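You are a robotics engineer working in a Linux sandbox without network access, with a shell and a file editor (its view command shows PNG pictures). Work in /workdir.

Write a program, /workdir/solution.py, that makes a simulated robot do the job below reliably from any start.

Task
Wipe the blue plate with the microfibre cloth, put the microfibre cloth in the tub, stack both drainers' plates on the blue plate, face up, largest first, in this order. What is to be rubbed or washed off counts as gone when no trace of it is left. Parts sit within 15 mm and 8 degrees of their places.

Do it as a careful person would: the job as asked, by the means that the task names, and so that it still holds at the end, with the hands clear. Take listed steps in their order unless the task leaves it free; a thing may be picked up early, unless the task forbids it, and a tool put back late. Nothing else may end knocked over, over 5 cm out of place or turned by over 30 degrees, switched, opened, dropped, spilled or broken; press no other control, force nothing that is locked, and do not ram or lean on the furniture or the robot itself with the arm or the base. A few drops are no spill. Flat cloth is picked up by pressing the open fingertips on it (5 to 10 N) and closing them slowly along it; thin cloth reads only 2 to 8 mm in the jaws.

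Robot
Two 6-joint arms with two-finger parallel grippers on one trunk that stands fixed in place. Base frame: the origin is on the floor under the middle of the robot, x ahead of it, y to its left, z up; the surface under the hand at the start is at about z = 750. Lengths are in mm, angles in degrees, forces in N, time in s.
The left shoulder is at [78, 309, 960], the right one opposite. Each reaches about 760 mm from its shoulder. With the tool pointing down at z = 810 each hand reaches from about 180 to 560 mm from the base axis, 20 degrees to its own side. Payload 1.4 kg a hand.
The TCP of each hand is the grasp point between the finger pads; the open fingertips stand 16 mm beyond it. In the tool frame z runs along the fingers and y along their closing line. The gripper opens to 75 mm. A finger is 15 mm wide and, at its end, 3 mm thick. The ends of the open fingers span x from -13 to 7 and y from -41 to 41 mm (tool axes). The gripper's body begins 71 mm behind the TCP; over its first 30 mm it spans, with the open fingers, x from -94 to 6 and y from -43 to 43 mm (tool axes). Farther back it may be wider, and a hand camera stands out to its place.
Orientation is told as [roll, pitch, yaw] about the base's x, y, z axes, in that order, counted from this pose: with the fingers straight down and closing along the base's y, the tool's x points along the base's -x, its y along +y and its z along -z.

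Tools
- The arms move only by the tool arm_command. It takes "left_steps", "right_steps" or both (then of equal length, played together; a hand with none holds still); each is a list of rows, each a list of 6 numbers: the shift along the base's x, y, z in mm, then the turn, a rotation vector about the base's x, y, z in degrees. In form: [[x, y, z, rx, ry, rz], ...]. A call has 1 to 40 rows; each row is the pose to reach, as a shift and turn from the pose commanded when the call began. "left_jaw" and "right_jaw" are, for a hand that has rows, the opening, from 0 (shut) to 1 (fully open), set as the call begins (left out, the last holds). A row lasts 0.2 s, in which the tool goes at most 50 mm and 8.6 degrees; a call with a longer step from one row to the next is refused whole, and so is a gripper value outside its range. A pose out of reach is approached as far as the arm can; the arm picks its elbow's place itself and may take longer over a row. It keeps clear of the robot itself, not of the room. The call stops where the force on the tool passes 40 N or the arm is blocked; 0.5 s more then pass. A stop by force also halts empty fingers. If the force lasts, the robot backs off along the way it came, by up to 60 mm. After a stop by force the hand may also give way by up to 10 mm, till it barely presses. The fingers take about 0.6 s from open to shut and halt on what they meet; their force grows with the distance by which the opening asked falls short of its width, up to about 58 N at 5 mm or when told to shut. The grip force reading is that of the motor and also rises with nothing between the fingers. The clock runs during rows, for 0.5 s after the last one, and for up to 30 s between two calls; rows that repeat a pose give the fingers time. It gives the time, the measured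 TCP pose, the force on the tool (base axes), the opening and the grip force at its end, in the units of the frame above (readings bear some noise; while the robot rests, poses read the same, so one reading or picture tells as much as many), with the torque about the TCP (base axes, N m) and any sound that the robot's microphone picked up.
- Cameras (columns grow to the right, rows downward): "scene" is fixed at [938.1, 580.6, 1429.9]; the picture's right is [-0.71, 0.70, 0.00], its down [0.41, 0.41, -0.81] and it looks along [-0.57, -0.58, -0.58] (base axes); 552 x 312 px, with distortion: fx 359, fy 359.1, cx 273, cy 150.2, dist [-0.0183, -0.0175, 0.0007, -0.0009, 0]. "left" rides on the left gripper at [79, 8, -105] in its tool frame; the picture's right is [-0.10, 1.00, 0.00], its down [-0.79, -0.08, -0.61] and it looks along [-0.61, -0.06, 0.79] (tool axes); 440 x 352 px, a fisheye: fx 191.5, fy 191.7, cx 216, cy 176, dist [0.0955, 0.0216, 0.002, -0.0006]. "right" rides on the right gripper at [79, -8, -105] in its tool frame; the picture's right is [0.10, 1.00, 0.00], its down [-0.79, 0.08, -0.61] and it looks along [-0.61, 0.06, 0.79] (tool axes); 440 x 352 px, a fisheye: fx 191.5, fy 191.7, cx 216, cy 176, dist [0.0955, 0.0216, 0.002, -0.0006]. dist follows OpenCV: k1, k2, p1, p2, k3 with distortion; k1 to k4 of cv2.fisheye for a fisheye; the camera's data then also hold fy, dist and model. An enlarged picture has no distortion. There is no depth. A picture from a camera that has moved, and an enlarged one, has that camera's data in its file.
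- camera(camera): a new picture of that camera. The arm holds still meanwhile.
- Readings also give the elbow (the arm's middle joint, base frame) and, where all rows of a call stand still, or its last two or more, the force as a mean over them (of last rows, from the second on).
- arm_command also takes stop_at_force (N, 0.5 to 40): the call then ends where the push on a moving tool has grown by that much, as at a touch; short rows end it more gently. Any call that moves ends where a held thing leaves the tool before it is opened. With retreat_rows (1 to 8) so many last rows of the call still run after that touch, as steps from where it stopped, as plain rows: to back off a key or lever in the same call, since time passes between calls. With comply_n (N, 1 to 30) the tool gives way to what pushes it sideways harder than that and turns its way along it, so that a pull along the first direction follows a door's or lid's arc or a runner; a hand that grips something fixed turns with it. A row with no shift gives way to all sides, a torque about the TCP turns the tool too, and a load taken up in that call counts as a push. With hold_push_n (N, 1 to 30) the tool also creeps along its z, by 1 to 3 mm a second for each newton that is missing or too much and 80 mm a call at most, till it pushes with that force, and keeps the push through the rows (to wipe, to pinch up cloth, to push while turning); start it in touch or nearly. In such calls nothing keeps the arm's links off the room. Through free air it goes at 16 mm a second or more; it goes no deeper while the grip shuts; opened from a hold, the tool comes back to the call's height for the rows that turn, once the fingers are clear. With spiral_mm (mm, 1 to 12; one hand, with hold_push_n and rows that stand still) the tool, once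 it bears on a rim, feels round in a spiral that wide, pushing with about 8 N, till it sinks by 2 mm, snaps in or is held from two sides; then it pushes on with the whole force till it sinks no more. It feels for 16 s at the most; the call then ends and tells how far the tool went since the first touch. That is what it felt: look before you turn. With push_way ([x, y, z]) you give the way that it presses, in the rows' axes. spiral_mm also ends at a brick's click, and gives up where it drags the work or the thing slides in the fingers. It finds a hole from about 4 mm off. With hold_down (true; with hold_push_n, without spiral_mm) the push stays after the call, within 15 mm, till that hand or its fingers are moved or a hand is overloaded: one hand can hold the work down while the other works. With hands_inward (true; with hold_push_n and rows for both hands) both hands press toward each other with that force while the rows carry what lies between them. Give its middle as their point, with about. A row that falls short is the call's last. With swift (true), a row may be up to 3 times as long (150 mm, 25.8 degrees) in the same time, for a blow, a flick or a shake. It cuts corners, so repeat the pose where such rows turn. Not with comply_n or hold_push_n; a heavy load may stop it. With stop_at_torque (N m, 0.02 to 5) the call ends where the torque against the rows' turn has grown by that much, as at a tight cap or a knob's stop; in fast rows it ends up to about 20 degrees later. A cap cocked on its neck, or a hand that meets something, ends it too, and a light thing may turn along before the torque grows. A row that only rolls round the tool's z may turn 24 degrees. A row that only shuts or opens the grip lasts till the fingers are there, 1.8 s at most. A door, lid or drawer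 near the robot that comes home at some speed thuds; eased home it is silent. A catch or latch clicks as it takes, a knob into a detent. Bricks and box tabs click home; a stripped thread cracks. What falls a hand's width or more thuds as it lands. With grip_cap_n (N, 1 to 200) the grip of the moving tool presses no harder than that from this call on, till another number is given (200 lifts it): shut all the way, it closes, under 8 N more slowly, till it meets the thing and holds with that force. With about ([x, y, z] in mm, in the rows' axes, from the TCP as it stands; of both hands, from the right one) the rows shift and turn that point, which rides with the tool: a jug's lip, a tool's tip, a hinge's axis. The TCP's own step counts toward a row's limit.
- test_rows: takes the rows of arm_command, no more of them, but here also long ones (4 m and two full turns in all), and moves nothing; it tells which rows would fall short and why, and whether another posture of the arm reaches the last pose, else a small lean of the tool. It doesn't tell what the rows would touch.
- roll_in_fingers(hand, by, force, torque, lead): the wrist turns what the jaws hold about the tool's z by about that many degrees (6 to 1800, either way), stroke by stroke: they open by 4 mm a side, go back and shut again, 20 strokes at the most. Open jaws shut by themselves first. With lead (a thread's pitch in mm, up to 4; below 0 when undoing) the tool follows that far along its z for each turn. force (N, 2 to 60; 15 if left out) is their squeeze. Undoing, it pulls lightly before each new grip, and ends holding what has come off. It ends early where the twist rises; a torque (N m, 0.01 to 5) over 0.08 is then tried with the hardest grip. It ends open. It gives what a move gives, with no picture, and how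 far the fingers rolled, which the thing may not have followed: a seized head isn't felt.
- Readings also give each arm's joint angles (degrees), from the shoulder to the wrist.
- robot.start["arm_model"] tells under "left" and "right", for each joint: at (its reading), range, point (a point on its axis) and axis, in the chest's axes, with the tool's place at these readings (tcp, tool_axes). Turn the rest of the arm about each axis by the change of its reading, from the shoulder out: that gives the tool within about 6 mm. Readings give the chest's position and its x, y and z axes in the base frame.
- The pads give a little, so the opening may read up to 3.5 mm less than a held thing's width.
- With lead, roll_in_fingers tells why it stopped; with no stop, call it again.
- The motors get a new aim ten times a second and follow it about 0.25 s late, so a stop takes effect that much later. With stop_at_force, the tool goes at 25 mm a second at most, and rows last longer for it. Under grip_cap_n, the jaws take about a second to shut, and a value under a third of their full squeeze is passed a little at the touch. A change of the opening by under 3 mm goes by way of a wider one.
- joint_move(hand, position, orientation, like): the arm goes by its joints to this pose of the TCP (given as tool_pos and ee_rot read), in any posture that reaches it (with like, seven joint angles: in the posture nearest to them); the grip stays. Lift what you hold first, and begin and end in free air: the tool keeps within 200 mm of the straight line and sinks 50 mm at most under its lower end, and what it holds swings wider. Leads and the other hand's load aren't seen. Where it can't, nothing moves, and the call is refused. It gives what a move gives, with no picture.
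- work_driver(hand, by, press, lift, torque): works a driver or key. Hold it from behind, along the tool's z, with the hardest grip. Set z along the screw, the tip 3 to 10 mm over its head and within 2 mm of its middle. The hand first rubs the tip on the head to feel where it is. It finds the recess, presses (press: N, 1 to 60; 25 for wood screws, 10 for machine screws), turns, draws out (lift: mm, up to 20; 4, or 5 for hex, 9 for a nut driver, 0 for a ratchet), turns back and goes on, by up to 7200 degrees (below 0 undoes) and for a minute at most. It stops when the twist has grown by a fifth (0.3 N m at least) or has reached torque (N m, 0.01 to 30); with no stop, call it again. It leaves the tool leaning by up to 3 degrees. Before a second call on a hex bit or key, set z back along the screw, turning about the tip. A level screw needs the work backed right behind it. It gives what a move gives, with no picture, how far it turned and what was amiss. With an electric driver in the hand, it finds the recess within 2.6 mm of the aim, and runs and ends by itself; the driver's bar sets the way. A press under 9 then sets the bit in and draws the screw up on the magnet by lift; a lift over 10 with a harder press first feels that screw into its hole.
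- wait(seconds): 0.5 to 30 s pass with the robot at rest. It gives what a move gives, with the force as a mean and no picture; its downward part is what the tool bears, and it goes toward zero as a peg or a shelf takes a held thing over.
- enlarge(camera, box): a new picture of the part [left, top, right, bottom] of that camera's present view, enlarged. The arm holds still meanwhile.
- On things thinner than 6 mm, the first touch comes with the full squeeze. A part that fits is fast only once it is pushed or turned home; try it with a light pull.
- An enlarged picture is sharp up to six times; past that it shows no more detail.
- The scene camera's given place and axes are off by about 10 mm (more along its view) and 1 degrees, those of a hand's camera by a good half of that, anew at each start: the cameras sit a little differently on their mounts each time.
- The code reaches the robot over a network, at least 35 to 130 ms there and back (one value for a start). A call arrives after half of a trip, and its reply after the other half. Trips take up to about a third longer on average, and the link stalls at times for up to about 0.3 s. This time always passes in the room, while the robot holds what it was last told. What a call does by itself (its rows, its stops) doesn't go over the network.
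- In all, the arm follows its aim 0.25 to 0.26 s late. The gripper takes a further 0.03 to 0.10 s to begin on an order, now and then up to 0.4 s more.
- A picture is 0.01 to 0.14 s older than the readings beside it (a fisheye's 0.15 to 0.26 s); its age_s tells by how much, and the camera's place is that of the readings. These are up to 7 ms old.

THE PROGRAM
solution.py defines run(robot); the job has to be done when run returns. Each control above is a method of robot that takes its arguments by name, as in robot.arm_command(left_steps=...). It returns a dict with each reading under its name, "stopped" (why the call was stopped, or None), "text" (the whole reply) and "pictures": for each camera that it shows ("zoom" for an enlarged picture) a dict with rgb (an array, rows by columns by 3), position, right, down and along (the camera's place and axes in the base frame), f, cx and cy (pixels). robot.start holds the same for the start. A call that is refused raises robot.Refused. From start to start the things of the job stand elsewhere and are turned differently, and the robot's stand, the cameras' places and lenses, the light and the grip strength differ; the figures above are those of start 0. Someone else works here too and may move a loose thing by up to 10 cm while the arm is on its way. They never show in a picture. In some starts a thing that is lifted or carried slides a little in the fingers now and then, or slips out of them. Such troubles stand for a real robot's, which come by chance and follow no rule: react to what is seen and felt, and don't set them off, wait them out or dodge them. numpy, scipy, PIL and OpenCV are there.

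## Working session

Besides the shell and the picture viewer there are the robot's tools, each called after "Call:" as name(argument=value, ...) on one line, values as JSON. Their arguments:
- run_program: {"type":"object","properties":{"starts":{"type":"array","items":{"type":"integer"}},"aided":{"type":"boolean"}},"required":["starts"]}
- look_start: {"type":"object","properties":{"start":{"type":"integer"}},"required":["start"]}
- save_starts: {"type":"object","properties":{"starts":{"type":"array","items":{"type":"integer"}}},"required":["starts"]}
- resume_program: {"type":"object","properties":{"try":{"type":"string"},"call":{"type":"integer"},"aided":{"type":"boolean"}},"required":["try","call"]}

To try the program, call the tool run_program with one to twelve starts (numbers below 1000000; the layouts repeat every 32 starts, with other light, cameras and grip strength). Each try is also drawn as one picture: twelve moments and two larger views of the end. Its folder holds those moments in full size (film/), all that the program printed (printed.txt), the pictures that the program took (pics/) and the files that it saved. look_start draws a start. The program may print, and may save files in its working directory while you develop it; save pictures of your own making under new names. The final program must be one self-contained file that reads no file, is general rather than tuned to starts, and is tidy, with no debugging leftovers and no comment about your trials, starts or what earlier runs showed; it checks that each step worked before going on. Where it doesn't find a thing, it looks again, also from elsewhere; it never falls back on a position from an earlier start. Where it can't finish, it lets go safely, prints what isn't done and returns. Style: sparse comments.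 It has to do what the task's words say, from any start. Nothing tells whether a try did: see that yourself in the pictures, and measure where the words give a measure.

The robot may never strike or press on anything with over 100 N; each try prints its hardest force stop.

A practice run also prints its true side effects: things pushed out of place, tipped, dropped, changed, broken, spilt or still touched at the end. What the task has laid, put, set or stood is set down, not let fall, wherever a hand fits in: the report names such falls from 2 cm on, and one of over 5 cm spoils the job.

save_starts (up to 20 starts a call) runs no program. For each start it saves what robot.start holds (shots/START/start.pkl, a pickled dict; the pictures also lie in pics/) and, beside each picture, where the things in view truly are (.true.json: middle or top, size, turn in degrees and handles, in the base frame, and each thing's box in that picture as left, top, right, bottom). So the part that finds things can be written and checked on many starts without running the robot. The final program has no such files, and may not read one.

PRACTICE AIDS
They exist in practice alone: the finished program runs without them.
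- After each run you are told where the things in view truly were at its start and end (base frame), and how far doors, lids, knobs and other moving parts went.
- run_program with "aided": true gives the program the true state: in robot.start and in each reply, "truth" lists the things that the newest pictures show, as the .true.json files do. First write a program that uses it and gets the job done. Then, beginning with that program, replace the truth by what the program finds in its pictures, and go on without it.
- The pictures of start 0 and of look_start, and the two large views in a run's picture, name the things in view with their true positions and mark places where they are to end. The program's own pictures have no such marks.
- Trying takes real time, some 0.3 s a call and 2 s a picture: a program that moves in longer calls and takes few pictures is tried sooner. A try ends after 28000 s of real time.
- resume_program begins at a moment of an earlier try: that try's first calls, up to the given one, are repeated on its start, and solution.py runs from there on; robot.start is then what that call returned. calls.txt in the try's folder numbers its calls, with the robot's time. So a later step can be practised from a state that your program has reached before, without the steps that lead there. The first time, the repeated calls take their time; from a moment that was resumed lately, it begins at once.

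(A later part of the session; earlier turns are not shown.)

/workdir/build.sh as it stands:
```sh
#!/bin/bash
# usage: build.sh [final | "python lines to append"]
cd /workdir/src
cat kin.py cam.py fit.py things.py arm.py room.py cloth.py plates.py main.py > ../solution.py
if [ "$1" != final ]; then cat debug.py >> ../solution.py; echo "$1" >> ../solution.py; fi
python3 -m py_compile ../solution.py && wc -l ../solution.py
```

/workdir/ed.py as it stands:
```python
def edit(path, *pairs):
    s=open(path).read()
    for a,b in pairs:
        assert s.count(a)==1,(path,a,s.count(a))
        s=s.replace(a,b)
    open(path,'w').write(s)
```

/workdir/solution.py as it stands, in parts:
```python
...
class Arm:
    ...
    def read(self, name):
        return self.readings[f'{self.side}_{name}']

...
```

```bash
cd /workdir && sed -n 420,900p solution.py
```

```text
def rounded(length, width, radius, z):
    corners = [[sx * (length / 2 - radius), sy * (width / 2 - radius), z] + radius * heading(90 * k + angle)
               for k, (sx, sy) in enumerate(((1, 1), (-1, 1), (-1, -1), (1, -1))) for angle in (0, 30, 60, 90)]
    return Line(corners + corners[:1])


class Group:
    """Things that stand together: the shapes are looked for, the fittings only kept clear of."""

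    def __init__(self, name, shapes, fittings=()):
        self.name, self.shapes, self.fittings = name, list(shapes), list(fittings)
        self.T = np.eye(4)

    @property
    def middle(self):
        return self.T[:3, 3]

    def move(self, M):
        self.T = M @ self.T
        self.shapes, self.fittings = ([part.at(M) for part in parts] for parts in (self.shapes, self.fittings))
        return self


def drainer(side):
    plates = [Plate(kind, [along, 0, height], STANDING) for kind, along, height in DRAINERS[side]]
    fittings = [rounded(287, 130, 15, 10)]
    for plate in plates:
        across, up = np.array([0, 35, 0]), plate.slopes()[1] * plate.kind.radius
        back = plate.centre - (plate.kind.height + 2) * STANDING
        fittings.append(Line([back - up + across, back + 0.62 * up + across,
                              back + 0.62 * up - across, back - up - across]))
    return Group(side + ' drainer', plates, fittings)


def tub():
    return Group('tub', [rounded(*TUB_SIZE[:2], 22, TUB_SIZE[2])])


def blue_plate():
    return Group('stack', [Plate(BLUE, UP * BLUE.height, UP)])


# ---------------------------------------------------------------- the arms

TIPS = 16.0
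FINGER = np.array([[7.5, 23.9, -53.5], [5.5, 8.2, -9.3], [6.8, 2.7, 15.9],
                   [5.6, 0.5, 16.5], [-6.7, 0.3, 15.3], [-46.8, 2.3, -31.0]])
HAND_BALLS = np.array(
    [[-12, 0, -25, 16], [-12, 0, -52, 24], [-42, 0, -52, 24], [-72, 0, -60, 24], [30, 0, -112, 9], [86, 0, -113, 26]]
    + [[x, y, -86, 17] for x in (-80, -44, -9) for y in (-28, 28)] + [[-44, 0, z, 31] for z in (-120, -150, -180)],
    float)


class Trouble(Exception):
    """A step did not work."""


class Arm:
    """One arm. Its poses are true ones, as far as `error` (a turn and a shift from the readings) is known."""

    def __init__(self, robot, side, readings):
        self.robot, self.side, self.readings = robot, side, readings
        self.sign = 1 if side == 'right' else -1
        chest = pose(np.array(readings['chest axes']).T, readings['chest position'])
        self.chain = Chain(robot.start['arm_model'][side], chest)
        self.mount = frame([-0.609, 0.06 * self.sign, 0.791], [-0.787, 0.078 * self.sign, -0.612],
                           [79, -7.7 * self.sign, -104.8])
        self.error, self.errors = np.eye(4), {}

    def read(self, name):
        return self.readings[f'{self.side}_{name}']

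    def true(self, T):
        return pose(self.error[:3, :3] @ T[:3, :3], T[:3, 3] + self.error[:3, 3])

    def as_read(self, T):
        return pose(self.error[:3, :3].T @ T[:3, :3], T[:3, 3] - self.error[:3, 3])

    @property
    def T(self):
        R = Rotation.from_euler('xyz', self.read('ee_rot'), degrees=True).as_matrix()
        return self.true(pose(R @ TOOL_DOWN, self.read('tool_pos')))

    @property
    def q(self):
        return np.array(self.read('joint angles'))[self.chain.used]

    def near(self, T, within):
        return np.linalg.norm(gap(self.T, T)) < within

    def correct(self, M, group):
        """Notes that the hand is truly at M @ T, here at this group."""
        read, true = self.as_read(self.T), M @ self.T
        self.error = self.errors[group.name] = pose(true[:3, :3] @ read[:3, :3].T, true[:3, 3] - read[:3, 3])

    def expect(self, group):
        self.error = self.errors.get(group.name, self.error)

    def solve(self, T):
        return self.chain.solve(self.as_read(T))

    def balls(self, q):
        """The tool's pose, and the centres and radii of balls that stand for the hand, wrist and forearm."""
        T, joints, _ = self.chain.forward(q)
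        T, (elbow, pitch, yaw) = self.true(T), joints[2:5] + self.error[:3, 3]
        links = [yaw, (yaw + pitch) / 2, pitch] + [pitch + (elbow - pitch) * t for t in (0.2, 0.4, 0.6)]
        return T, np.vstack([apply(T, HAND_BALLS[:, :3]), links]), np.r_[HAND_BALLS[:, 3], 40, 36, 45, 34, 34, 34]

    def command(self, rows, jaw=None, **options):
        if jaw is not None:
            options[self.side + '_jaw'] = float(np.clip(jaw / 75, 0, 1))
        options[self.side + '_steps'] = np.round(rows, 3).tolist()
        self.readings.update(self.robot.arm_command(**options))
        return self.readings['stopped']

    def grip(self, opening, rows=3, **options):
        self.command(np.zeros((rows, 6)), opening, **options)
        return self.read('opening')

    def follow(self, poses, speed=36.0, turn=7.0, **options):
        """Goes through the poses, easing in and out, at so many mm and degrees a row."""
        poses = [self.as_read(T) for T in [self.T, *poses]]
        cost = np.array([max(np.linalg.norm(d[:3]) / speed, np.linalg.norm(d[3:]) / turn, 1e-6)
                         for d in map(gap, poses, poses[1:])])
        ends = np.r_[0, np.cumsum(cost)]
        n = int(np.ceil(ends[-1] + (1 if ends[-1] > 0.5 else 0)))
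        steps = np.minimum(1, 0.5 + 0.5 * np.minimum(np.arange(n), np.arange(n)[::-1]))
        path = [poses[0]]
        for s in np.cumsum(steps) / steps.sum() * ends[-1]:
            i = min(np.searchsorted(ends, s), len(cost)) - 1
            path.append(between(poses[i], poses[i + 1], (s - ends[i]) / cost[i]))
        for k in range(0, n, 40):
            stopped = self.command([gap(path[k], T) for T in path[k + 1:k + 41]], **options)
            if stopped:
                raise Trouble(f'the {self.side} hand was {stopped}')

    def settle(self, T, within=1.5):
        """Takes out what the soft joints have left of the way to T."""
        for _ in range(3):
            d = gap(self.T, T)
            if np.linalg.norm(d[:3]) < within and np.linalg.norm(d[3:]) < 0.7 * within:
                break
            self.follow([T], speed=15)

    def look(self):
        view = View(self.robot.camera(camera=self.side)['pictures'][self.side])
        view.T = self.T @ self.mount
        half = self.read('opening') / 2
        sections = ((-7, 7), (0, 3), 16), ((-94, 7), (2, 26), -62), ((-94, 7), (2, 26), -74)
        for s in (-1, 1):
            view.cover(apply(self.T, [[x, s * (half + y), z] for xs, ys, z in sections for x in xs for y in ys]), 2)
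        view.cover(apply(self.T, [[x, y, z] for x in (-94, 7) for y in (-45, 45) for z in (-68, -125)]))
        return view

    def magnify(self, points):
        """An enlarged picture of the part of the view that holds these points."""
        view = self.look()
        px = view.project(points)
        box = np.clip([px.min(0), px.max(0)], 0, view.size - 1)
        zoom = View(self.robot.enlarge(camera=self.side, box=[int(c) for c in box.ravel()])['pictures']['zoom'])
        zoom.T = view.T @ inv(view.stated) @ zoom.stated
        return zoom

    def calibrate(self):
        """Finds where the camera sits on the hand, from the outline of the open fingers."""
        view = View(self.robot.camera(camera=self.side)['pictures'][self.side])
        view.T = self.mount
        fingers = [(FINGER + [0, self.read('opening') / 2, 0]) * [1, s, 1] for s in (-1, 1)]
        freedoms = [(slide(size * way), None) for size, way in zip((4, 4, 8), self.mount[:3, :3].T)]
        freedoms += [(spin(0.4 * way, self.mount[:3, 3]), None) for way in np.eye(3)]
        fit = Fit(view, [Line(f[part]) for f in fingers for part in np.s_[:3, 2:5, 4:]], freedoms)
        if fit.score > 0.5:
            self.mount = inv(fit.motion()[0]) @ self.mount
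        return fit.score > 0.5


def leaning(point, lean, bearing):
    """A tool pose that leans from straight down toward a bearing."""
    z = heading(bearing) * np.sin(np.radians(lean)) - UP * np.cos(np.radians(lean))
    return frame(z, heading(bearing + 90), point)


def vantage(arm, target, distance, lean, bearing):
    """A tool pose whose camera has the target in the clear part of its picture."""
    R = leaning(np.zeros(3), lean, bearing)[:3, :3]
    return pose(R, target - R @ (distance * unit([-0.27, 0, 1]) + arm.mount[:3, 3]))


# ---------------------------------------------------------------- seeing the table and moving over it

class Room:
    """What is known of the things on the table, and the moves and looks that go by it."""

    def __init__(self, robot):
        self.robot = robot
        self.mishaps = Trouble, robot.Refused
        readings = dict(robot.start)
        self.arms = [Arm(robot, side, readings) for side in ('left', 'right')]
        self.stack, self.tub = blue_plate(), tub()
        self.racks = {arm: drainer(arm.side) for arm in self.arms}
        self.groups = []
        self.scene_offsets = {}

    def other(self, arm):
        return self.arms[arm is self.arms[0]]

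    def plates(self, but=None):
        return [shape for group in self.groups if group is not but for shape in group.shapes
                if isinstance(shape, Plate)]

    def obstacles(self, spare=()):
        parts = [part for group in self.groups for part in group.shapes + group.fittings if part not in spare]
        return cKDTree(np.vstack([np.zeros(3)] + [part.body() for part in parts]))

    @staticmethod
    def slack(arm, q, obstacles, load=None):
        """Millimetres to the nearest thing in this posture, a degree to a joint limit counting as three."""
        margin = arm.chain.margin(q)
        if margin < 0:
            return 3 * margin - 30
        T, centres, radii = arm.balls(q)
        if load:
            extra = load(T)
            centres, radii = np.vstack([centres, extra]), np.r_[radii, np.zeros(len(extra))]
        return min(3 * margin, (np.minimum(obstacles.query(centres)[0], centres[:, 2] - TABLE) - radii).min())

    def choose(self, arm, options, spare=(), load=None, enough=25):
        """The best of several (cost, poses): cheap, within reach and clear of things."""
        obstacles = self.obstacles(spare)
        best, worth, room = None, -np.inf, -np.inf
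        for cost, poses in sorted(options, key=lambda option: option[0]):
            if enough - cost <= worth:
                break
            least = min(self.slack(arm, arm.solve(T), obstacles, load) for T in poses)
            if min(least, enough) - cost > worth:
                best, worth, room = poses, min(least, enough) - cost, least
        if room < -3:
            raise Trouble(f'no room for the {arm.side} hand')
        return best

    def stance(self, arm, point, radius=0.0):
        """The most upright pose in which the hand can work within a radius about a point, and above it."""
        ahead = azimuth(point - arm.chain.base)
        shifts = [np.zeros(3), 60 * UP] + [radius * heading(ahead + a) for a in range(0, 360, 60) if radius]
        options = [(lean / 3 + abs(turn) / 10, [leaning(point + shift, lean, ahead + turn) for shift in shifts])
                   for lean in range(5, 60, 5) for turn in range(-70, 71, 10)]
        return self.choose(arm, options, self.stack.shapes + self.tub.shapes)[0]

    def travel(self, arm, goal, load=None, **options):
        """Goes to a pose by the joints, raising the arm on the way as much as is needed."""
        start, end = arm.q, arm.solve(goal)
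        if arm.chain.margin(end) < 0:
            raise Trouble(f'out of the {arm.side} hand\'s reach')
        obstacles, t = self.obstacles(), np.linspace(0, 1, 21)[1:, None]
        best, least = None, np.inf
        for shoulder in (0, 5, 10, 16, 24):
            for elbow in (0, 12, -12):
                for first, last in ((0, 1), (0.25, 1), (0, 0.75), (0.25, 0.75)):
                    cost = shoulder + abs(elbow) / 2 + 8 * (1 + first - last)
                    if cost >= least:
                        continue
                    bump = np.minimum(1, 3.5 * np.minimum(t, 1 - t)) * [0, -shoulder, elbow, 0, 0, 0]
                    route = start + (end - start) * np.clip((t - first) / (last - first), 0, 1) + bump
                    slack = np.array([self.slack(arm, q, obstacles, load) for q in route])
                    cost += (np.maximum(0, 40 - slack) ** 2).sum() / 25
                    if cost < least:
                        best, least = route, cost
        arm.follow([arm.balls(q)[0] for q in best[:-1]] + [goal], **options)

    def park(self, arm):
        T = leaning([280, -250 * arm.sign, 1020], 25, 0)
        if not arm.near(T, 30):
            self.travel(arm, T)

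    def withdraw(self):
        """Draws each low hand back along its fingers, and up."""
        for arm in self.arms:
            if arm.T[2, 3] < TABLE + 215:
                T = backed(arm.T, 30)
                with suppress(*self.mishaps):
                    arm.follow([T, shifted(T, 55 * UP)], speed=15)

    def face(self, arm, target, distance, side=0.0, load=None, **options):
        """Brings the hand's camera before a point; `side` turns the direction that it is seen from."""
        ahead = azimuth(target - arm.chain.base) + side
        views = [(lean / 4 + abs(turn) / 4 + more / 8, [vantage(arm, target, distance + more, lean, ahead + turn)])
                 for lean in range(5, 60, 10) for turn in range(-45, 46, 15) for more in (0, 50, 100)]
        self.travel(arm, self.choose(arm, views, load=load, enough=40)[0], load, **options)

    def sight(self, arm, group, doubt=1.0, stray=3.0, own=(), screens=(), view=None, good=0.65, needed=None):
        """Fits a group to a picture and corrects both its place and the hand's. Searches widely if need be.

        doubt scales how far the hand may be off, stray is how far the group may be, and `own` are the freedoms
        of its single shapes. Tells whether it was found, and with it the shape numbered `needed`.
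        """
        view = view or arm.look()
        eye, best, merit = view.T[:3, 3], None, -1.0
        for scale, reach, loose, tries in ((doubt, stray, 1, 3000), (1.0, stray, 2.5, 9000), (1.0, 65, 1, 9000)):
            freedoms = [(spin(2.5 * scale * way, eye), None) for way in np.eye(3)]
            freedoms += [(slide(7 * scale * way), None) for way in np.eye(3)]
            freedoms += [(slide(reach * way), None) for way in np.eye(3)[:2]]
            freedoms += [(spin(min(reach / 3, 9) * UP, group.middle), None)]
            freedoms += [(loose * twist, which) for twist, which in own]
            fit = Fit(view, group.shapes, freedoms, self.plates(but=group) + list(screens), tries)
            score = fit.score if needed is None else min(fit.score, fit.found[needed] + 0.05)
            if score > merit + 0.05:
                best, merit = fit, score
            if merit > good:
                break
        if merit < 0.45:
            return False
        back = inv(best.motion(np.s_[:6])[0])
        shapes = [shape.at(back @ M) for shape, M in zip(group.shapes, best.motion())]
        group.move(back @ best.motion(np.s_[:9])[0]).shapes = shapes
        arm.correct(back, group)
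        view.T = back @ view.T
        return True

    def find(self, arm, group, load=None, **options):
        """Sights a group from where the hand is, or else from other sides."""
        sides = [0, -35, 35]
        while not self.sight(arm, group, **options):
            if not sides:
                raise Trouble(f'the {group.name} is not seen as it should be')
            self.face(arm, group.middle + 40 * UP, 380, sides.pop(0), load)
            options.update(doubt=1.0, view=None, screens=())

    def overview(self, group):
        """How far from its place the fixed camera sees a group, or None."""
        view = View(self.robot.camera(camera='scene')['pictures']['scene'])
        offset = self.scene_offsets.get(group.name, np.zeros(3))
        view.T = shifted(view.T, -offset)
        freedoms = [slide([50, 0, 0]), slide([0, 50, 0]), spin(6 * UP, group.middle)]
        fit = Fit(view, group.shapes, [(twist, None) for twist in freedoms])
        return offset + apply(fit.motion()[0], group.middle) - group.middle if fit.score > 0.35 else None

    def mark(self, arm, group):
        """Sights a group from close by, and has the fixed camera note it for when the hand's view is blocked."""
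        self.face(arm, group.middle + 20 * UP, 290, jaw=75)
        self.find(arm, group, stray=8)
        offset = self.overview(group)
        if offset is not None:
            self.scene_offsets[group.name] = offset

    def has_moved(self, group):
        """Whether the fixed camera sees a marked group elsewhere now; if so, its place is put right."""
        offset = self.overview(group) if group.name in self.scene_offsets else None
        if offset is None or np.linalg.norm(offset - self.scene_offsets[group.name]) < 18:
            return False
        group.move(pose(np.eye(3), offset - self.scene_offsets[group.name]))
        return True

    def survey(self):
        """Raises the hands, and searches the table before the robot for the plate, the drainers and the tub."""
        for arm in self.arms:
            if arm.T[2, 3] < 980:
                arm.follow([shifted(arm.T, UP * (990 - arm.T[2, 3]))], jaw=75)
            arm.follow([leaning([280, -170 * arm.sign, 1020], 25, 0)], jaw=75)
            arm.calibrate()
        left, right = self.arms
        self.groups = []
        for arm, group, x, y, yaw in ((left, self.stack, 470, 0, 0), (left, self.racks[left], 390, 310, -90),
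                                      (right, self.racks[right], 390, -310, 90), (left, self.tub, 610, 230, 0)):
            self.find(arm, group.move(pose(rot(yaw * UP), [x, y, TABLE]) @ inv(group.T)), stray=65)
            self.groups.append(group)
        self.find(right, self.stack, stray=8)

    def cloth_patch(self, view, height):
        """The points of a level plane behind which a picture shows the cloth, with their depths inside that patch."""
        for rack in self.racks.values():
            for part in rack.shapes + rack.fittings:
                view.cover(part.outline(12), 4)
        rgb, shown, points = view.plan([500, 0, height], 1100, 3)
        r, g, b = np.moveaxis(cv2.GaussianBlur(rgb, (0, 0), 1) + 1.0, -1, 0)
        yellow, grey = b < 0.55 * g, (g < 85) & (b < 1.2 * g)
        mask = shown & (g > 0.76 * r) & (g < 1.25 * r) & (yellow | grey) & (np.abs(points[..., 0] - 520) < 260)
        mask = cv2.morphologyEx(mask.astype(np.uint8), cv2.MORPH_CLOSE, np.ones((3, 3)))
        mask = cv2.morphologyEx(mask, cv2.MORPH_OPEN, np.ones((5, 5)))
        count, labels = cv2.connectedComponents(mask)
        votes = np.bincount(labels.ravel(), (mask * (1 + 4 * yellow)).ravel(), count)
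        patch = (labels == votes.argmax()) & (mask > 0)
        if patch.sum() * 9 < 2500:
            return None
        return points[patch], cv2.distanceTransform(patch.astype(np.uint8), cv2.DIST_L2, 3)[patch]


# ---------------------------------------------------------------- the cloth

CARRY = TABLE + 190
PRESS = dict(hold_push_n=5, push_way=[0, 0, -1])


def hanging(T):
    """Points that stand for the cloth hanging from a hand."""
    return T[:3, 3] + [radius * heading(a) - drop * UP for radius, drop in ((45, 40), (55, 100))
                       for a in range(0, 360, 45)]


def specks(rgb, where):
    """The number of small pale spots in a part of a picture: spots that no bright streak runs through."""
    tones = np.log(cv2.GaussianBlur(rgb.astype(np.float32), (0, 0), 1.2) + 15)
    ground = np.zeros_like(tones)
    for angle in range(0, 180, 15):
        ends = np.rint(12 + np.outer([-12, 12], heading(angle)[:2])).astype(int).tolist()
        streak = cv2.line(np.zeros((25, 25), np.uint8), *map(tuple, ends), 1)
        ground = np.maximum(ground, cv2.morphologyEx(tones, cv2.MORPH_OPEN, streak))
    red, green, blue = np.moveaxis(tones - ground, -1, 0)
    return cv2.connectedComponents((where & (red + green > 0.16) & (red > blue)).astype(np.uint8))[0] - 1


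class Wiping:
    """Wipes the blue plate and puts the cloth in the tub."""

    def __init__(self, room):
        self.room = room
        self.holder = None
        self.spot = self.source = None
        self.wipes = 0
        self.clean = self.wiped = self.stowed = False

    @property
    def due(self):
        return ['wipe the blue plate'] * (not self.wiped) + ['put the cloth in the tub'] * (not self.stowed)

    def locate(self, arm):
        """The middle of the cloth as this hand sees it now."""
        patch = self.room.cloth_patch(arm.look(), TABLE + 28)
        if patch is None:
            raise Trouble('the cloth is not in sight')
        return np.average(patch[0], 0, patch[1])

    def floor(self, point):
        """The point of the table, the plate's well or the tub's floor under a point."""
        for group, radius, height in ((self.room.stack, 110, BLUE.floor), (self.room.tub, 100, 4)):
            if np.linalg.norm((point - group.middle) * LEVEL) < radius:
                return point * LEVEL + (TABLE + height) * UP
        return point * LEVEL + TABLE * UP

    def reaches(self, arm, point):
        try:
            self.room.stance(arm, self.floor(point) + 30 * UP)
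        except Trouble:
            return False
        return True

    def above(self, arm, T, height):
        """A pose at that height over T, leaning as little more as the arm needs."""
        point, way = T[:3, 3] * LEVEL + height * UP, azimuth(-T[:3, 0])
        lean, back = np.degrees(np.arccos(-T[2, 2])), unit((arm.chain.base - T[:3, 3]) * LEVEL)
        options = [(more / 2 + near / 2, [leaning(point + near * back, lean + more, way)])
                   for more in range(0, 45, 5) for near in (0, 20, 40)]
        return self.room.choose(arm, options)[0]

    def search(self):
        """Finds the cloth with either hand, from where they are and then from over the table."""
        room = self.room
        for y in (None, 0, 200):
            for arm in room.arms[::-1]:
                if y is not None:
                    room.park(room.other(arm))
                    room.face(arm, np.array([560, -y * arm.sign, TABLE]), 400)
                with suppress(Trouble):
                    return self.locate(arm)
        raise Trouble('the cloth is not to be seen')

    def take(self):
        """Pinches up the cloth, if possible with the hand that is to use it next."""
        room = self.room
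        spot = self.search() if self.spot is None else self.spot
        self.spot = None
        arm = room.arms[0 if self.wiped else 1]
        if not self.reaches(arm, spot):
            arm = room.other(arm)
        room.park(room.other(arm))
        room.mark(arm, self.target(arm))
        for _ in range(4):
            room.face(arm, spot, 240)
            before, spot = spot, self.locate(arm)
            if np.linalg.norm(spot - before) < 35:
                break
```

```bash
cd /workdir && sed -n 900,1369p solution.py
```

```text
                break
        for _ in range(3):
            T = room.stance(arm, self.floor(spot) + 30 * UP)
            room.travel(arm, shifted(T, 60 * UP))
            before, spot = spot, self.locate(arm)
            if np.linalg.norm(spot - before) < 55:
                break
        arm.follow([T], speed=15)
        arm.command(np.zeros((6, 6)), **PRESS)
        arm.grip(0, 2, grip_cap_n=18)
        arm.grip(0, 2, grip_cap_n=200)
        self.holder, self.source = arm, T
        self.rise(arm, T)

    def rise(self, arm, T):
        """Takes the push off the cloth and lifts it."""
        arm.follow([shifted(arm.T, 90 * UP)], speed=25)
        arm.follow([self.above(arm, T, CARRY)], speed=25)
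        self.check_grip(arm)

    def check_grip(self, arm):
        if arm.read('opening') < 1.2:
            self.holder = None
            raise Trouble('the cloth is not in the hand')

    def target(self, arm):
        """Where this hand brings the cloth. Only the left one reaches the tub, so it takes over on the plate."""
        return self.room.tub if self.wiped and arm.side == 'left' else self.room.stack

    def lower(self, arm, height, radius=0.0, short=0.0):
        """Brings the hanging cloth over the middle of its target, and down till the hand is at that height."""
        room, group = self.room, self.target(arm)
        arm.expect(group)
        for _ in range(4):
            back = unit((arm.chain.base - group.middle) * LEVEL)
            T = room.stance(arm, group.middle * LEVEL + short * back + height * UP, radius)
            room.travel(arm, self.above(arm, T, CARRY), hanging, speed=28)
            self.check_grip(arm)
            if not room.has_moved(group):
                break
        arm.follow([shifted(T, 70 * UP), T], speed=20)
        return T

    def wipe(self, arm):
        """Rubs the plate's well in spirals. The soft arm strays under the push, so each one is centred anew."""
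        T = self.lower(arm, TABLE + 36, 50)
        for radius, rows in ((30, 24), (48, 40), (-50, 40)):
            t = np.linspace(0, 1, rows + 1)[1:]
            radii = np.interp(t, (0, 0.2, 0.6, 0.85, 1), (0, abs(radius), abs(radius), 12, 0))
            centring = (T[:3, 3] - arm.T[:3, 3]) * LEVEL
            arm.command([np.r_[centring * min(1, 8 * s) + r * heading(np.sign(radius) * 1080 * s), 0, 0, 0]
                         for r, s in zip(radii, t)], **PRESS)
            self.check_grip(arm)
        self.rise(arm, T)

    def crumbs(self, arm):
        """How many pale specks this hand's camera sees in the blue plate's well."""
        room = self.room
        room.find(arm, room.stack, stray=10)
        well = Plate(BLUE._replace(radius=75), room.stack.middle + BLUE.floor * UP, UP)
        rgb, shown, points = arm.magnify(well.outline(24)).plan(well.centre, 150, 0.5)
        return specks(rgb, shown & (np.linalg.norm(points - well.centre, axis=-1) < 62))

    def aside(self, arm):
        """Holds the cloth beside the plate, where it does not hide it."""
        middle = self.room.stack.middle * LEVEL + CARRY * UP
        options = [(abs(way - 75) / 5 + lean / 5, [leaning(middle + 190 * heading(-way * arm.sign), lean, 0)])
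                   for way in range(30, 190, 15) for lean in range(20, 60, 10)]
        self.room.travel(arm, self.room.choose(arm, options, load=hanging)[0], hanging, speed=28)

    def lay(self, arm, T):
        self.holder, self.spot = None, T[:3, 3]
        arm.grip(75, 2)
        arm.follow([shifted(T, 60 * UP), self.above(arm, T, CARRY)], speed=20)

    def in_tub(self, arm):
        """Whether all that is seen of the cloth can lie within the tub's rim, however high it stands."""
        room = self.room
        room.face(arm, room.tub.middle + 30 * UP, 280)
        view = arm.look()
        room.find(arm, room.tub, view=view)
        patch = room.cloth_patch(view, TABLE + TUB_SIZE[2])
        if patch is None:
            self.spot = None
            return False
        self.spot = np.average(patch[0], 0, patch[1])
        rays = view.T[:3, 3] - patch[0]
        places = [apply(inv(room.tub.T), patch[0] + rays * (rise / rays[:, 2:])) for rise in (0, 15, 30)]
        return (np.abs(places)[..., :2] < TUB_SIZE[:2] / 2 + 5).all(-1).any(0).mean() > 0.97

    def step(self):
        """Does what is due next."""
        room, arm = self.room, self.holder
        if arm is None:
            self.take()
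        elif not self.wiped:
            self.wipe(arm)
            self.aside(arm)
            self.wipes += 1
            self.clean = self.crumbs(room.other(arm)) == 0
            self.wiped = self.clean or self.wipes == 3
        else:
            self.lay(arm, self.lower(arm, TABLE + 52, short=15))
            if self.target(arm) is room.tub:
                self.stowed = self.in_tub(arm)
                if not self.stowed:
                    raise Trouble('the cloth does not lie in the tub')

    def let_go(self):
        """Lays a cloth that is still held back where it was taken."""
        arm = self.holder
        if arm is not None:
            T = shifted(self.source, 15 * UP)
            self.room.travel(arm, self.above(arm, T, CARRY), hanging, speed=28)
            arm.follow([shifted(T, 70 * UP), T], speed=20)
            self.lay(arm, T)


# ---------------------------------------------------------------- the plates

RELEASE = 22.0
# how steeply the fingers point down as they offer a plate, and as they slip out from under it without dragging it
PITCH, STEEP = 35.0, 56.0


def grasp(arm, plate, outward, wire):
    """The tool pose that holds a plate's wall where `outward` meets its rim, with the tips above the wire behind it."""
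    slope = np.radians(plate.kind.slope)
    wall = outward * np.cos(slope) + plate.normal * np.sin(slope)
    rim = plate.centre + plate.kind.radius * outward
    depth = np.clip(rim[2] - wire.corners[:, 2].max() - 7, 9, plate.kind.grip)
    return frame(-wall, arm.sign * plate.normal, rim - wall * (depth - TIPS))


def wobble(plate, k, shift, tilt):
    """Freedoms of a plate that lies on another, as shape number k."""
    return ([(slide(size * way), k) for size, way in zip((shift, shift, 0.3 * shift), np.eye(3))]
            + [(spin(tilt * way, plate.centre), k) for way in np.eye(3)[:2]])


def headroom(points, plates):
    """How far the points are above the faces of the plates under them."""
    gaps = [points[:, 2].min() - TABLE]
    for plate in plates:
        height = (points - plate.centre) @ plate.normal
        inward = plate.kind.radius - np.linalg.norm(np.cross(points - plate.centre, plate.normal), axis=1)
        gaps.extend((height + inward * np.tan(np.radians(plate.kind.slope)))[inward > -3])
    return min(gaps)


def lower_finger(arm, T):
    """Points along the outside of the finger under a plate, once it has opened, from its tip on."""
    runs = np.arange(0, 66, 3.0)
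    sides = -arm.sign * (RELEASE / 2 + np.interp(runs, (0, 25, 69), (2.7, 8.2, 24)))
    return apply(T, np.column_stack([0 * runs, sides, TIPS - runs]))


def steepened(arm, T):
    R = T[:3, :3] @ rot([arm.sign * max(0, STEEP - np.degrees(np.arcsin(-T[2, 2]))), 0, 0])
    return pose(R, lower_finger(arm, T)[0] - lower_finger(arm, pose(R, np.zeros(3)))[0])


class Stacking:
    """Moves the plates from the drainers onto the blue plate."""

    def __init__(self, room):
        self.room = room
        self.arm = room.arms[0]
        # the plate in the hand (in the tool's frame), as it stood in its slot, and its way out of there
        self.held = self.slot = self.way_out = None
        self.unsettled = False
        # counts from the moment that a plate is let go till it is seen to lie well
        self.nudges = None
        self.askew = []

    @property
    def due(self):
        plates = [plate for rack in self.room.racks.values() for plate in rack.shapes]
        if self.held is not None or self.nudges is not None:
            plates.append(self.slot)
        return [f'stack the {plate.kind.name}' for plate in sorted(plates, key=lambda plate: -plate.kind.radius)]

    def load(self, T):
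        return apply(T, self.held.body())

    def in_hand(self):
        return frame(self.held.normal, -self.held.centre, self.held.centre)

    def sight_rack(self, arm, doubt):
        rack = self.room.racks[arm]
        own = []
        for k, plate in enumerate(rack.shapes):
            level, up = plate.slopes()
            foot = plate.centre - plate.kind.radius * up
            twists = [slide(3 * level), spin(1.5 * up, plate.centre), spin(level, foot)]
            if k == 0 and self.unsettled:
                twists = [4 * twist for twist in twists] + [slide(4 * up), slide(6 * plate.normal)]
            own += [(doubt * twist, k) for twist in twists]
        self.room.find(arm, rack, doubt=doubt, stray=3 * doubt, own=own, needed=0)

    def rack_grasp(self, arm):
        rack = self.room.racks[arm]
        plate, wire = rack.shapes[0], rack.fittings[-len(rack.shapes)]
        level, up = plate.slopes()
        options = []
        for angle in range(0, 45, 5):
            T = grasp(arm, plate, up * np.cos(np.radians(angle)) - level * np.sin(np.radians(angle)), wire)
            options.append((abs(angle - plate.kind.radius / 6) / 2, [T, backed(T, 45)]))
        return self.room.choose(arm, options, [plate], enough=15)[0]

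    def lookout(self, arm):
        """A pose above and before the next plate, from which its rim is in view."""
        front = unit(self.room.racks[arm].shapes[0].normal * LEVEL)
        T = shifted(backed(self.rack_grasp(arm), 80), 60 * front)
        views = [(turn / 2, [T @ turned([0, -turn, 0])]) for turn in range(0, 40, 5)]
        return self.room.choose(arm, views)[0]

    def pick(self, arm):
        room, rack = self.room, self.room.racks[arm]
        kind = rack.shapes[0].kind
        arm.expect(rack)
        for _ in range(3):
            room.travel(arm, self.lookout(arm), jaw=22)
            self.sight_rack(arm, 1.0)
            if arm.near(self.lookout(arm), 45):
                break
        T = backed(self.rack_grasp(arm), kind.grip + 18)
        arm.follow([shifted(T, 10 * UP), T], speed=25)
        self.sight_rack(arm, 0.4)
        T = self.rack_grasp(arm)
        if not arm.near(backed(T, kind.grip + 18), 35):
            raise Trouble(f'the {kind.name} is not under the hand')
        path, self.unsettled = self.lift_path(arm, T), True
        arm.follow([backed(T, kind.grip + 6)], speed=15)
        arm.settle(backed(T, kind.grip + 6))
        arm.follow([T], speed=12)
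        arm.settle(T, 2.5)
        if not 1 < arm.grip(0, 4) < 6.5:
            arm.grip(22)
            raise Trouble(f'the {kind.name} was not gripped')
        self.slot = rack.shapes.pop(0)
        self.held, self.unsettled = self.slot.at(inv(T)), False
        self.way_out = [P @ self.in_hand() for P in [T] + path]
        arm.follow(path, speed=25, turn=5)

    def lift_path(self, arm, T):
        """The poses that draw the next plate up out of its slot, till it is clear of those before it."""
        plate, *others = self.room.racks[arm].shapes
        level, up = plate.slopes()
        tops = [other.centre[2] + other.kind.radius * up[2] for other in others]
        rise = (max(tops + [TABLE + 45]) - TABLE + 35) / up[2]
        options = []
        for turn in range(0, 50, 5):
            for ahead in (0, 25, 50):
                path = []
                for t in np.linspace(0, 1, 7):
                    R = rot(np.cross(level, up) * turn * t)
                    centre = plate.centre + up * (20 + (rise - 20) * t) + level * ahead * t + 2 * plate.normal
                    path.append(pose(R, centre - R @ plate.centre) @ T)
                options.append((turn / 2 + ahead / 25, path))
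        return self.room.choose(arm, options, [plate])

    def check_grip(self, arm):
        """A plate that has left the fingers is looked for next on the stack, if it was over it, or else in its slot."""
        if arm.read('opening') > 0.8:
            return
        stack, plate = self.room.stack, self.held.at(arm.T)
        if plate.normal[2] > 0.7 and np.linalg.norm((plate.centre - stack.middle) * LEVEL) < BLUE.radius:
            stack.shapes.append(self.resting())
            self.nudges = 0
        else:
            self.room.racks[arm].shapes.insert(0, self.slot)
            self.unsettled = True
        self.held = None
        raise Trouble(f'the {plate.kind.name} slipped out of the fingers')

    def sight_held(self, arm, doubt):
        """Measures how the plate sits in the fingers, in a new picture, which it gives."""
        self.check_grip(arm)
        T, view = arm.T, arm.look()
        (x, y, z), point = T[:3, :3].T, T[:3, 3]
        for scale, good in ((doubt, 0.6), (3.0, 0.5)):
            firm = min(scale, 1)
            freedoms = [spin(4 * firm * x, point), spin(7 * scale * y, point), spin(3 * firm * z, point),
                        slide(3 * scale * z), slide(2 * scale * x), slide(1.2 * firm * y)]
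            fit = Fit(view, [self.held.at(T)], [(twist, None) for twist in freedoms])
            if fit.score > good:
                self.held = self.held.at(inv(T) @ fit.motion()[0] @ T)
                break
        return view

    def sight_stack(self, arm, doubt):
        """Sights the held plate and the stack behind it in one picture."""
        view, stack = self.sight_held(arm, 0.4 + 0.3 * doubt), self.room.stack
        own = wobble(stack.shapes[-1], -1, 1.5, 0.4) if len(stack.shapes) > 1 else []
        self.room.find(arm, stack, self.load, doubt=doubt, stray=3 * doubt, own=own, view=view,
                       screens=[self.held.at(arm.T)])

    def seat(self, kind, under):
        """Where a plate belongs on another: in its middle, but drawn toward the middle of the whole stack."""
        inward = (self.room.stack.middle - under.centre) * LEVEL
        inward *= min(1, (2 + 0.3 * (under.kind.radius - kind.radius)) / (np.linalg.norm(inward) + 1e-6))
        return Plate(kind, under.centre + inward + (under.kind.floor - under.kind.height + kind.height) * UP, UP)

    def resting(self):
        return self.seat(self.held.kind, self.room.stack.shapes[-1])

    def offered(self, bearing, tilt, height=None):
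        """The tool pose that holds the plate at its resting place with its far edge tilted down, or so high over it.

        It is held out by as much as the finger under it draws it back afterwards.
        """
        kind, under = self.held.kind, self.room.stack.shapes[-1].kind
        point = self.resting().centre + (13 if kind is under is SAMBAL else 2.5) * heading(bearing)
        if height is not None:
            point += (height + kind.radius * np.sin(np.radians(tilt))) * UP
        return frame(UP, -heading(bearing), point) @ turned([tilt, 0, 0]) @ inv(self.in_hand())

    def approach(self, arm):
        """The bearing and the least tilt with which the arm can set the plate down."""
        options, ways = [], {}
        for tilt in PITCH - self.held.kind.slope + np.arange(0, 22, 3):
            dip = self.held.kind.radius * np.sin(np.radians(tilt))
            for bearing in range(-30, 91, 5):
                T = self.offered(bearing * arm.sign, tilt)
                poses = [shifted(T, -0.4 * dip * UP), shifted(T, 90 * UP), backed(steepened(arm, T), 30)]
                options.append((1.2 * tilt + abs(bearing - 35) / 20, poses))
                ways[id(poses)] = bearing * arm.sign, tilt
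        return ways[id(self.room.choose(arm, options, self.room.stack.shapes, enough=22))]

    def place(self, arm):
        room, stack, kind = self.room, self.room.stack, self.held.kind
        self.sight_held(arm, 1.0)
        arm.expect(stack)
        for _ in range(3):
            bearing, tilt = self.approach(arm)
            room.travel(arm, self.offered(bearing, tilt, 70), self.load, speed=28, turn=5.5)
            self.sight_stack(arm, 1.0)
            if arm.near(self.offered(bearing, tilt, 70), 45):
                break
        arm.follow([self.offered(bearing, tilt, 28)], speed=15)
        self.sight_stack(arm, 0.4)
        if not arm.near(self.offered(bearing, tilt, 28), 35):
            raise Trouble(f'the {kind.name} is not over the stack')
        T, dip = self.offered(bearing, tilt), kind.radius * np.sin(np.radians(tilt))
        T = shifted(T, max(1 - headroom(lower_finger(arm, T), stack.shapes), 0.85 * dip - 2) * UP)
        arm.follow([shifted(T, 11 * UP)], speed=12)
        arm.follow([T], speed=8)
        self.release(arm, T)

    def release(self, arm, T):
        """With the plate's far edge resting, lets its near edge down on the lower finger and slips out from under."""
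        stack = self.room.stack
        T, back, path, rise = steepened(arm, T), -unit(T[:3, 2] * LEVEL), [], -np.inf
        for run in (3, 11, 19, 27, 35):
            rise = max(rise + 2, 2 - headroom(lower_finger(arm, shifted(T, run * back)), stack.shapes))
            path.append(shifted(T, run * back + rise * UP))
        arm.grip(RELEASE, 2)
        stack.shapes.append(self.resting())
        self.held, self.nudges = None, 0
        arm.follow(path, speed=8, turn=4)
        arm.follow([shifted(backed(arm.T, 15), 55 * UP)], speed=25)

    def misfit(self, arm):
        """The way from where the top plate lies to where it belongs."""
        stack = self.room.stack
        own = wobble(stack.shapes[-1], -1, 7, 2)
        if len(stack.shapes) > 2:
            own += wobble(stack.shapes[-2], -2, 1.5, 0.4)
        self.room.find(arm, stack, doubt=0.8, own=own, good=0.8, needed=-1)
        under, top = stack.shapes[-2:]
        return (self.seat(top.kind, under).centre - top.centre) * LEVEL

    def touch(self, arm, way):
        """The tool pose with the fingertips in the top plate's well, on the side to which it has to go."""
        top = self.room.stack.shapes[-1]
        point = top.centre - (top.kind.height - top.kind.floor) * top.normal + 0.2 * top.kind.radius * unit(way)
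        return backed(pose(self.room.stance(arm, point + TIPS * UP, 15)[:3, :3], point), TIPS)

    def nudge(self, arm, way):
        """Sets the shut fingertips in the top plate's well and slides the plate home."""
        self.room.travel(arm, shifted(self.touch(arm, way), 45 * UP), jaw=0)
        way = self.misfit(arm)
        T = shifted(self.touch(arm, way), 8 * UP)
        arm.follow([T], speed=12)
        arm.settle(T, 2.5)
        goal = arm.T[:3, 3] + way
        arm.follow([shifted(arm.T, -22 * UP)], speed=8)
        for _ in range(3):
            way = (goal - arm.T[:3, 3]) * LEVEL
            if np.linalg.norm(way) > 2:
                arm.follow([shifted(arm.T, way)], speed=6)
        arm.follow([shifted(arm.T, 70 * UP)], speed=20)

    def centre(self, arm):
        """Checks how the top plate lies, and puts it right."""
        way = self.misfit(arm)
        while np.linalg.norm(way) > 7.5 and self.nudges < 3:
            self.nudges += 1
            self.nudge(arm, way)
            way = self.misfit(arm)
        if np.linalg.norm(way) > 20:
            self.askew.append(self.slot.kind.name)
        self.nudges = None

    def step(self):
        """Does what is due next. Of two plates of one size, the hand that is at work takes its own first."""
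        room = self.room
        if self.held is not None:
            self.place(self.arm)
        elif self.nudges is not None:
            self.centre(self.arm)
        else:
            self.arm = max((arm for arm in (self.arm, room.other(self.arm)) if room.racks[arm].shapes),
                           key=lambda arm: room.racks[arm].shapes[0].kind.radius)
            room.park(room.other(self.arm))
            self.pick(self.arm)

    def let_go(self):
        """Puts a plate that is still held back in its slot. The fingers open only once it is down."""
        room, arm = self.room, self.arm
        if self.held is None:
            return
        arm.expect(room.racks[arm])
        *way, home = [P @ inv(self.in_hand()) for P in self.way_out[::-1]]
        room.travel(arm, way[0], self.load, speed=28, turn=5.5)
        for back in (8, 16, 0):
            with suppress(Trouble):
                arm.follow([shifted(T, -back * self.slot.normal) for T in way] + [home], speed=12, turn=4)
            if arm.near(home, 25):
                arm.grip(22)
                room.racks[arm].shapes.insert(0, self.slot)
                self.held = None
                return room.withdraw()
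            arm.follow(way[:1], speed=25)
        raise Trouble(f'the {self.held.kind.name} can be set down nowhere')


# ---------------------------------------------------------------- the job

def work(room, job):
    """Runs a job's steps, drawing back and trying again after a mishap, till it is done or gets no further."""
    setbacks = Counter()
    while job.due and setbacks[len(job.due)] < 7:
        try:
            job.step()
        except room.mishaps as mishap:
            print(f'Setback: {mishap}')
            setbacks[len(job.due)] += 1
            room.withdraw()
    job.let_go()


def run(robot):
    room = Room(robot)
    wiping, stacking = Wiping(room), Stacking(room)
    try:
        room.survey()
        work(room, wiping)
        if not wiping.due:
            work(room, stacking)
    except room.mishaps as mishap:
        print(f'Stopped: {mishap}')
    for arm in room.arms:
        with suppress(*room.mishaps):
            room.park(arm)
    undone = wiping.due + stacking.due + [f'centre the {name}' for name in stacking.askew]
    if wiping.wiped and not wiping.clean:
        undone.insert(0, 'get the last specks off the blue plate')
    print('Not done: ' + ', '.join(undone) if undone else 'Done.')
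```

```bash
cd /workdir && cp -r src src_v17 && python3 - <<'E'
from ed import edit
edit('src/room.py', ("        if merit < 0.45:\n", "        if merit < 0.45 or needed is not None and best.found[needed] < 0.5:\n"))
E
./build.sh final; python3 -m pyflakes solution.py 2>&1 | head; awk 'length>120' solution.py | wc -l
python3 - <<'E'
import re,ast
s=open('/workdir/solution.py').read()
t=ast.parse(s)
names=[n.name for n in ast.walk(t) if isinstance(n,(ast.FunctionDef,ast.ClassDef))]
names+=[x.id for n in t.body if isinstance(n,ast.Assign) for y in n.targets for x in ast.walk(y) if isinstance(x,ast.Name)]
for n in set(names):
    if len(re.findall(r'\b'+n+r'\b',s))<2: print('unused',n)
E
cat ends.py | head -40; ls runs | tail -20
```

```text
1369 ../solution.py
python3.13: No module named pyflakes
0
import sys,glob,numpy as np
from PIL import Image
from dev import sheet
box=eval(sys.argv[1]); ims=[];lab=[]
for r in sys.argv[2:]:
    f=sorted(glob.glob(f'runs/{r}/film/*.png'))[-1]; im=Image.open(f).convert('RGB').crop(box); ims.append(np.array(im.resize((440,440*im.size[1]//im.size[0]),Image.LANCZOS))); lab.append(r)
sheet(ims,'pics/a.png',min(4,len(ims)) if len(ims)!=6 else 3,lab)
016_start51
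016_start52
017_start10
017_start12
017_start13
017_start15
017_start3
017_start4
017_start5
017_start6
017_start7
017_start8
018_start12
018_start17
018_start19
018_start3
018_start4
018_start5
018_start6
018_start8
```

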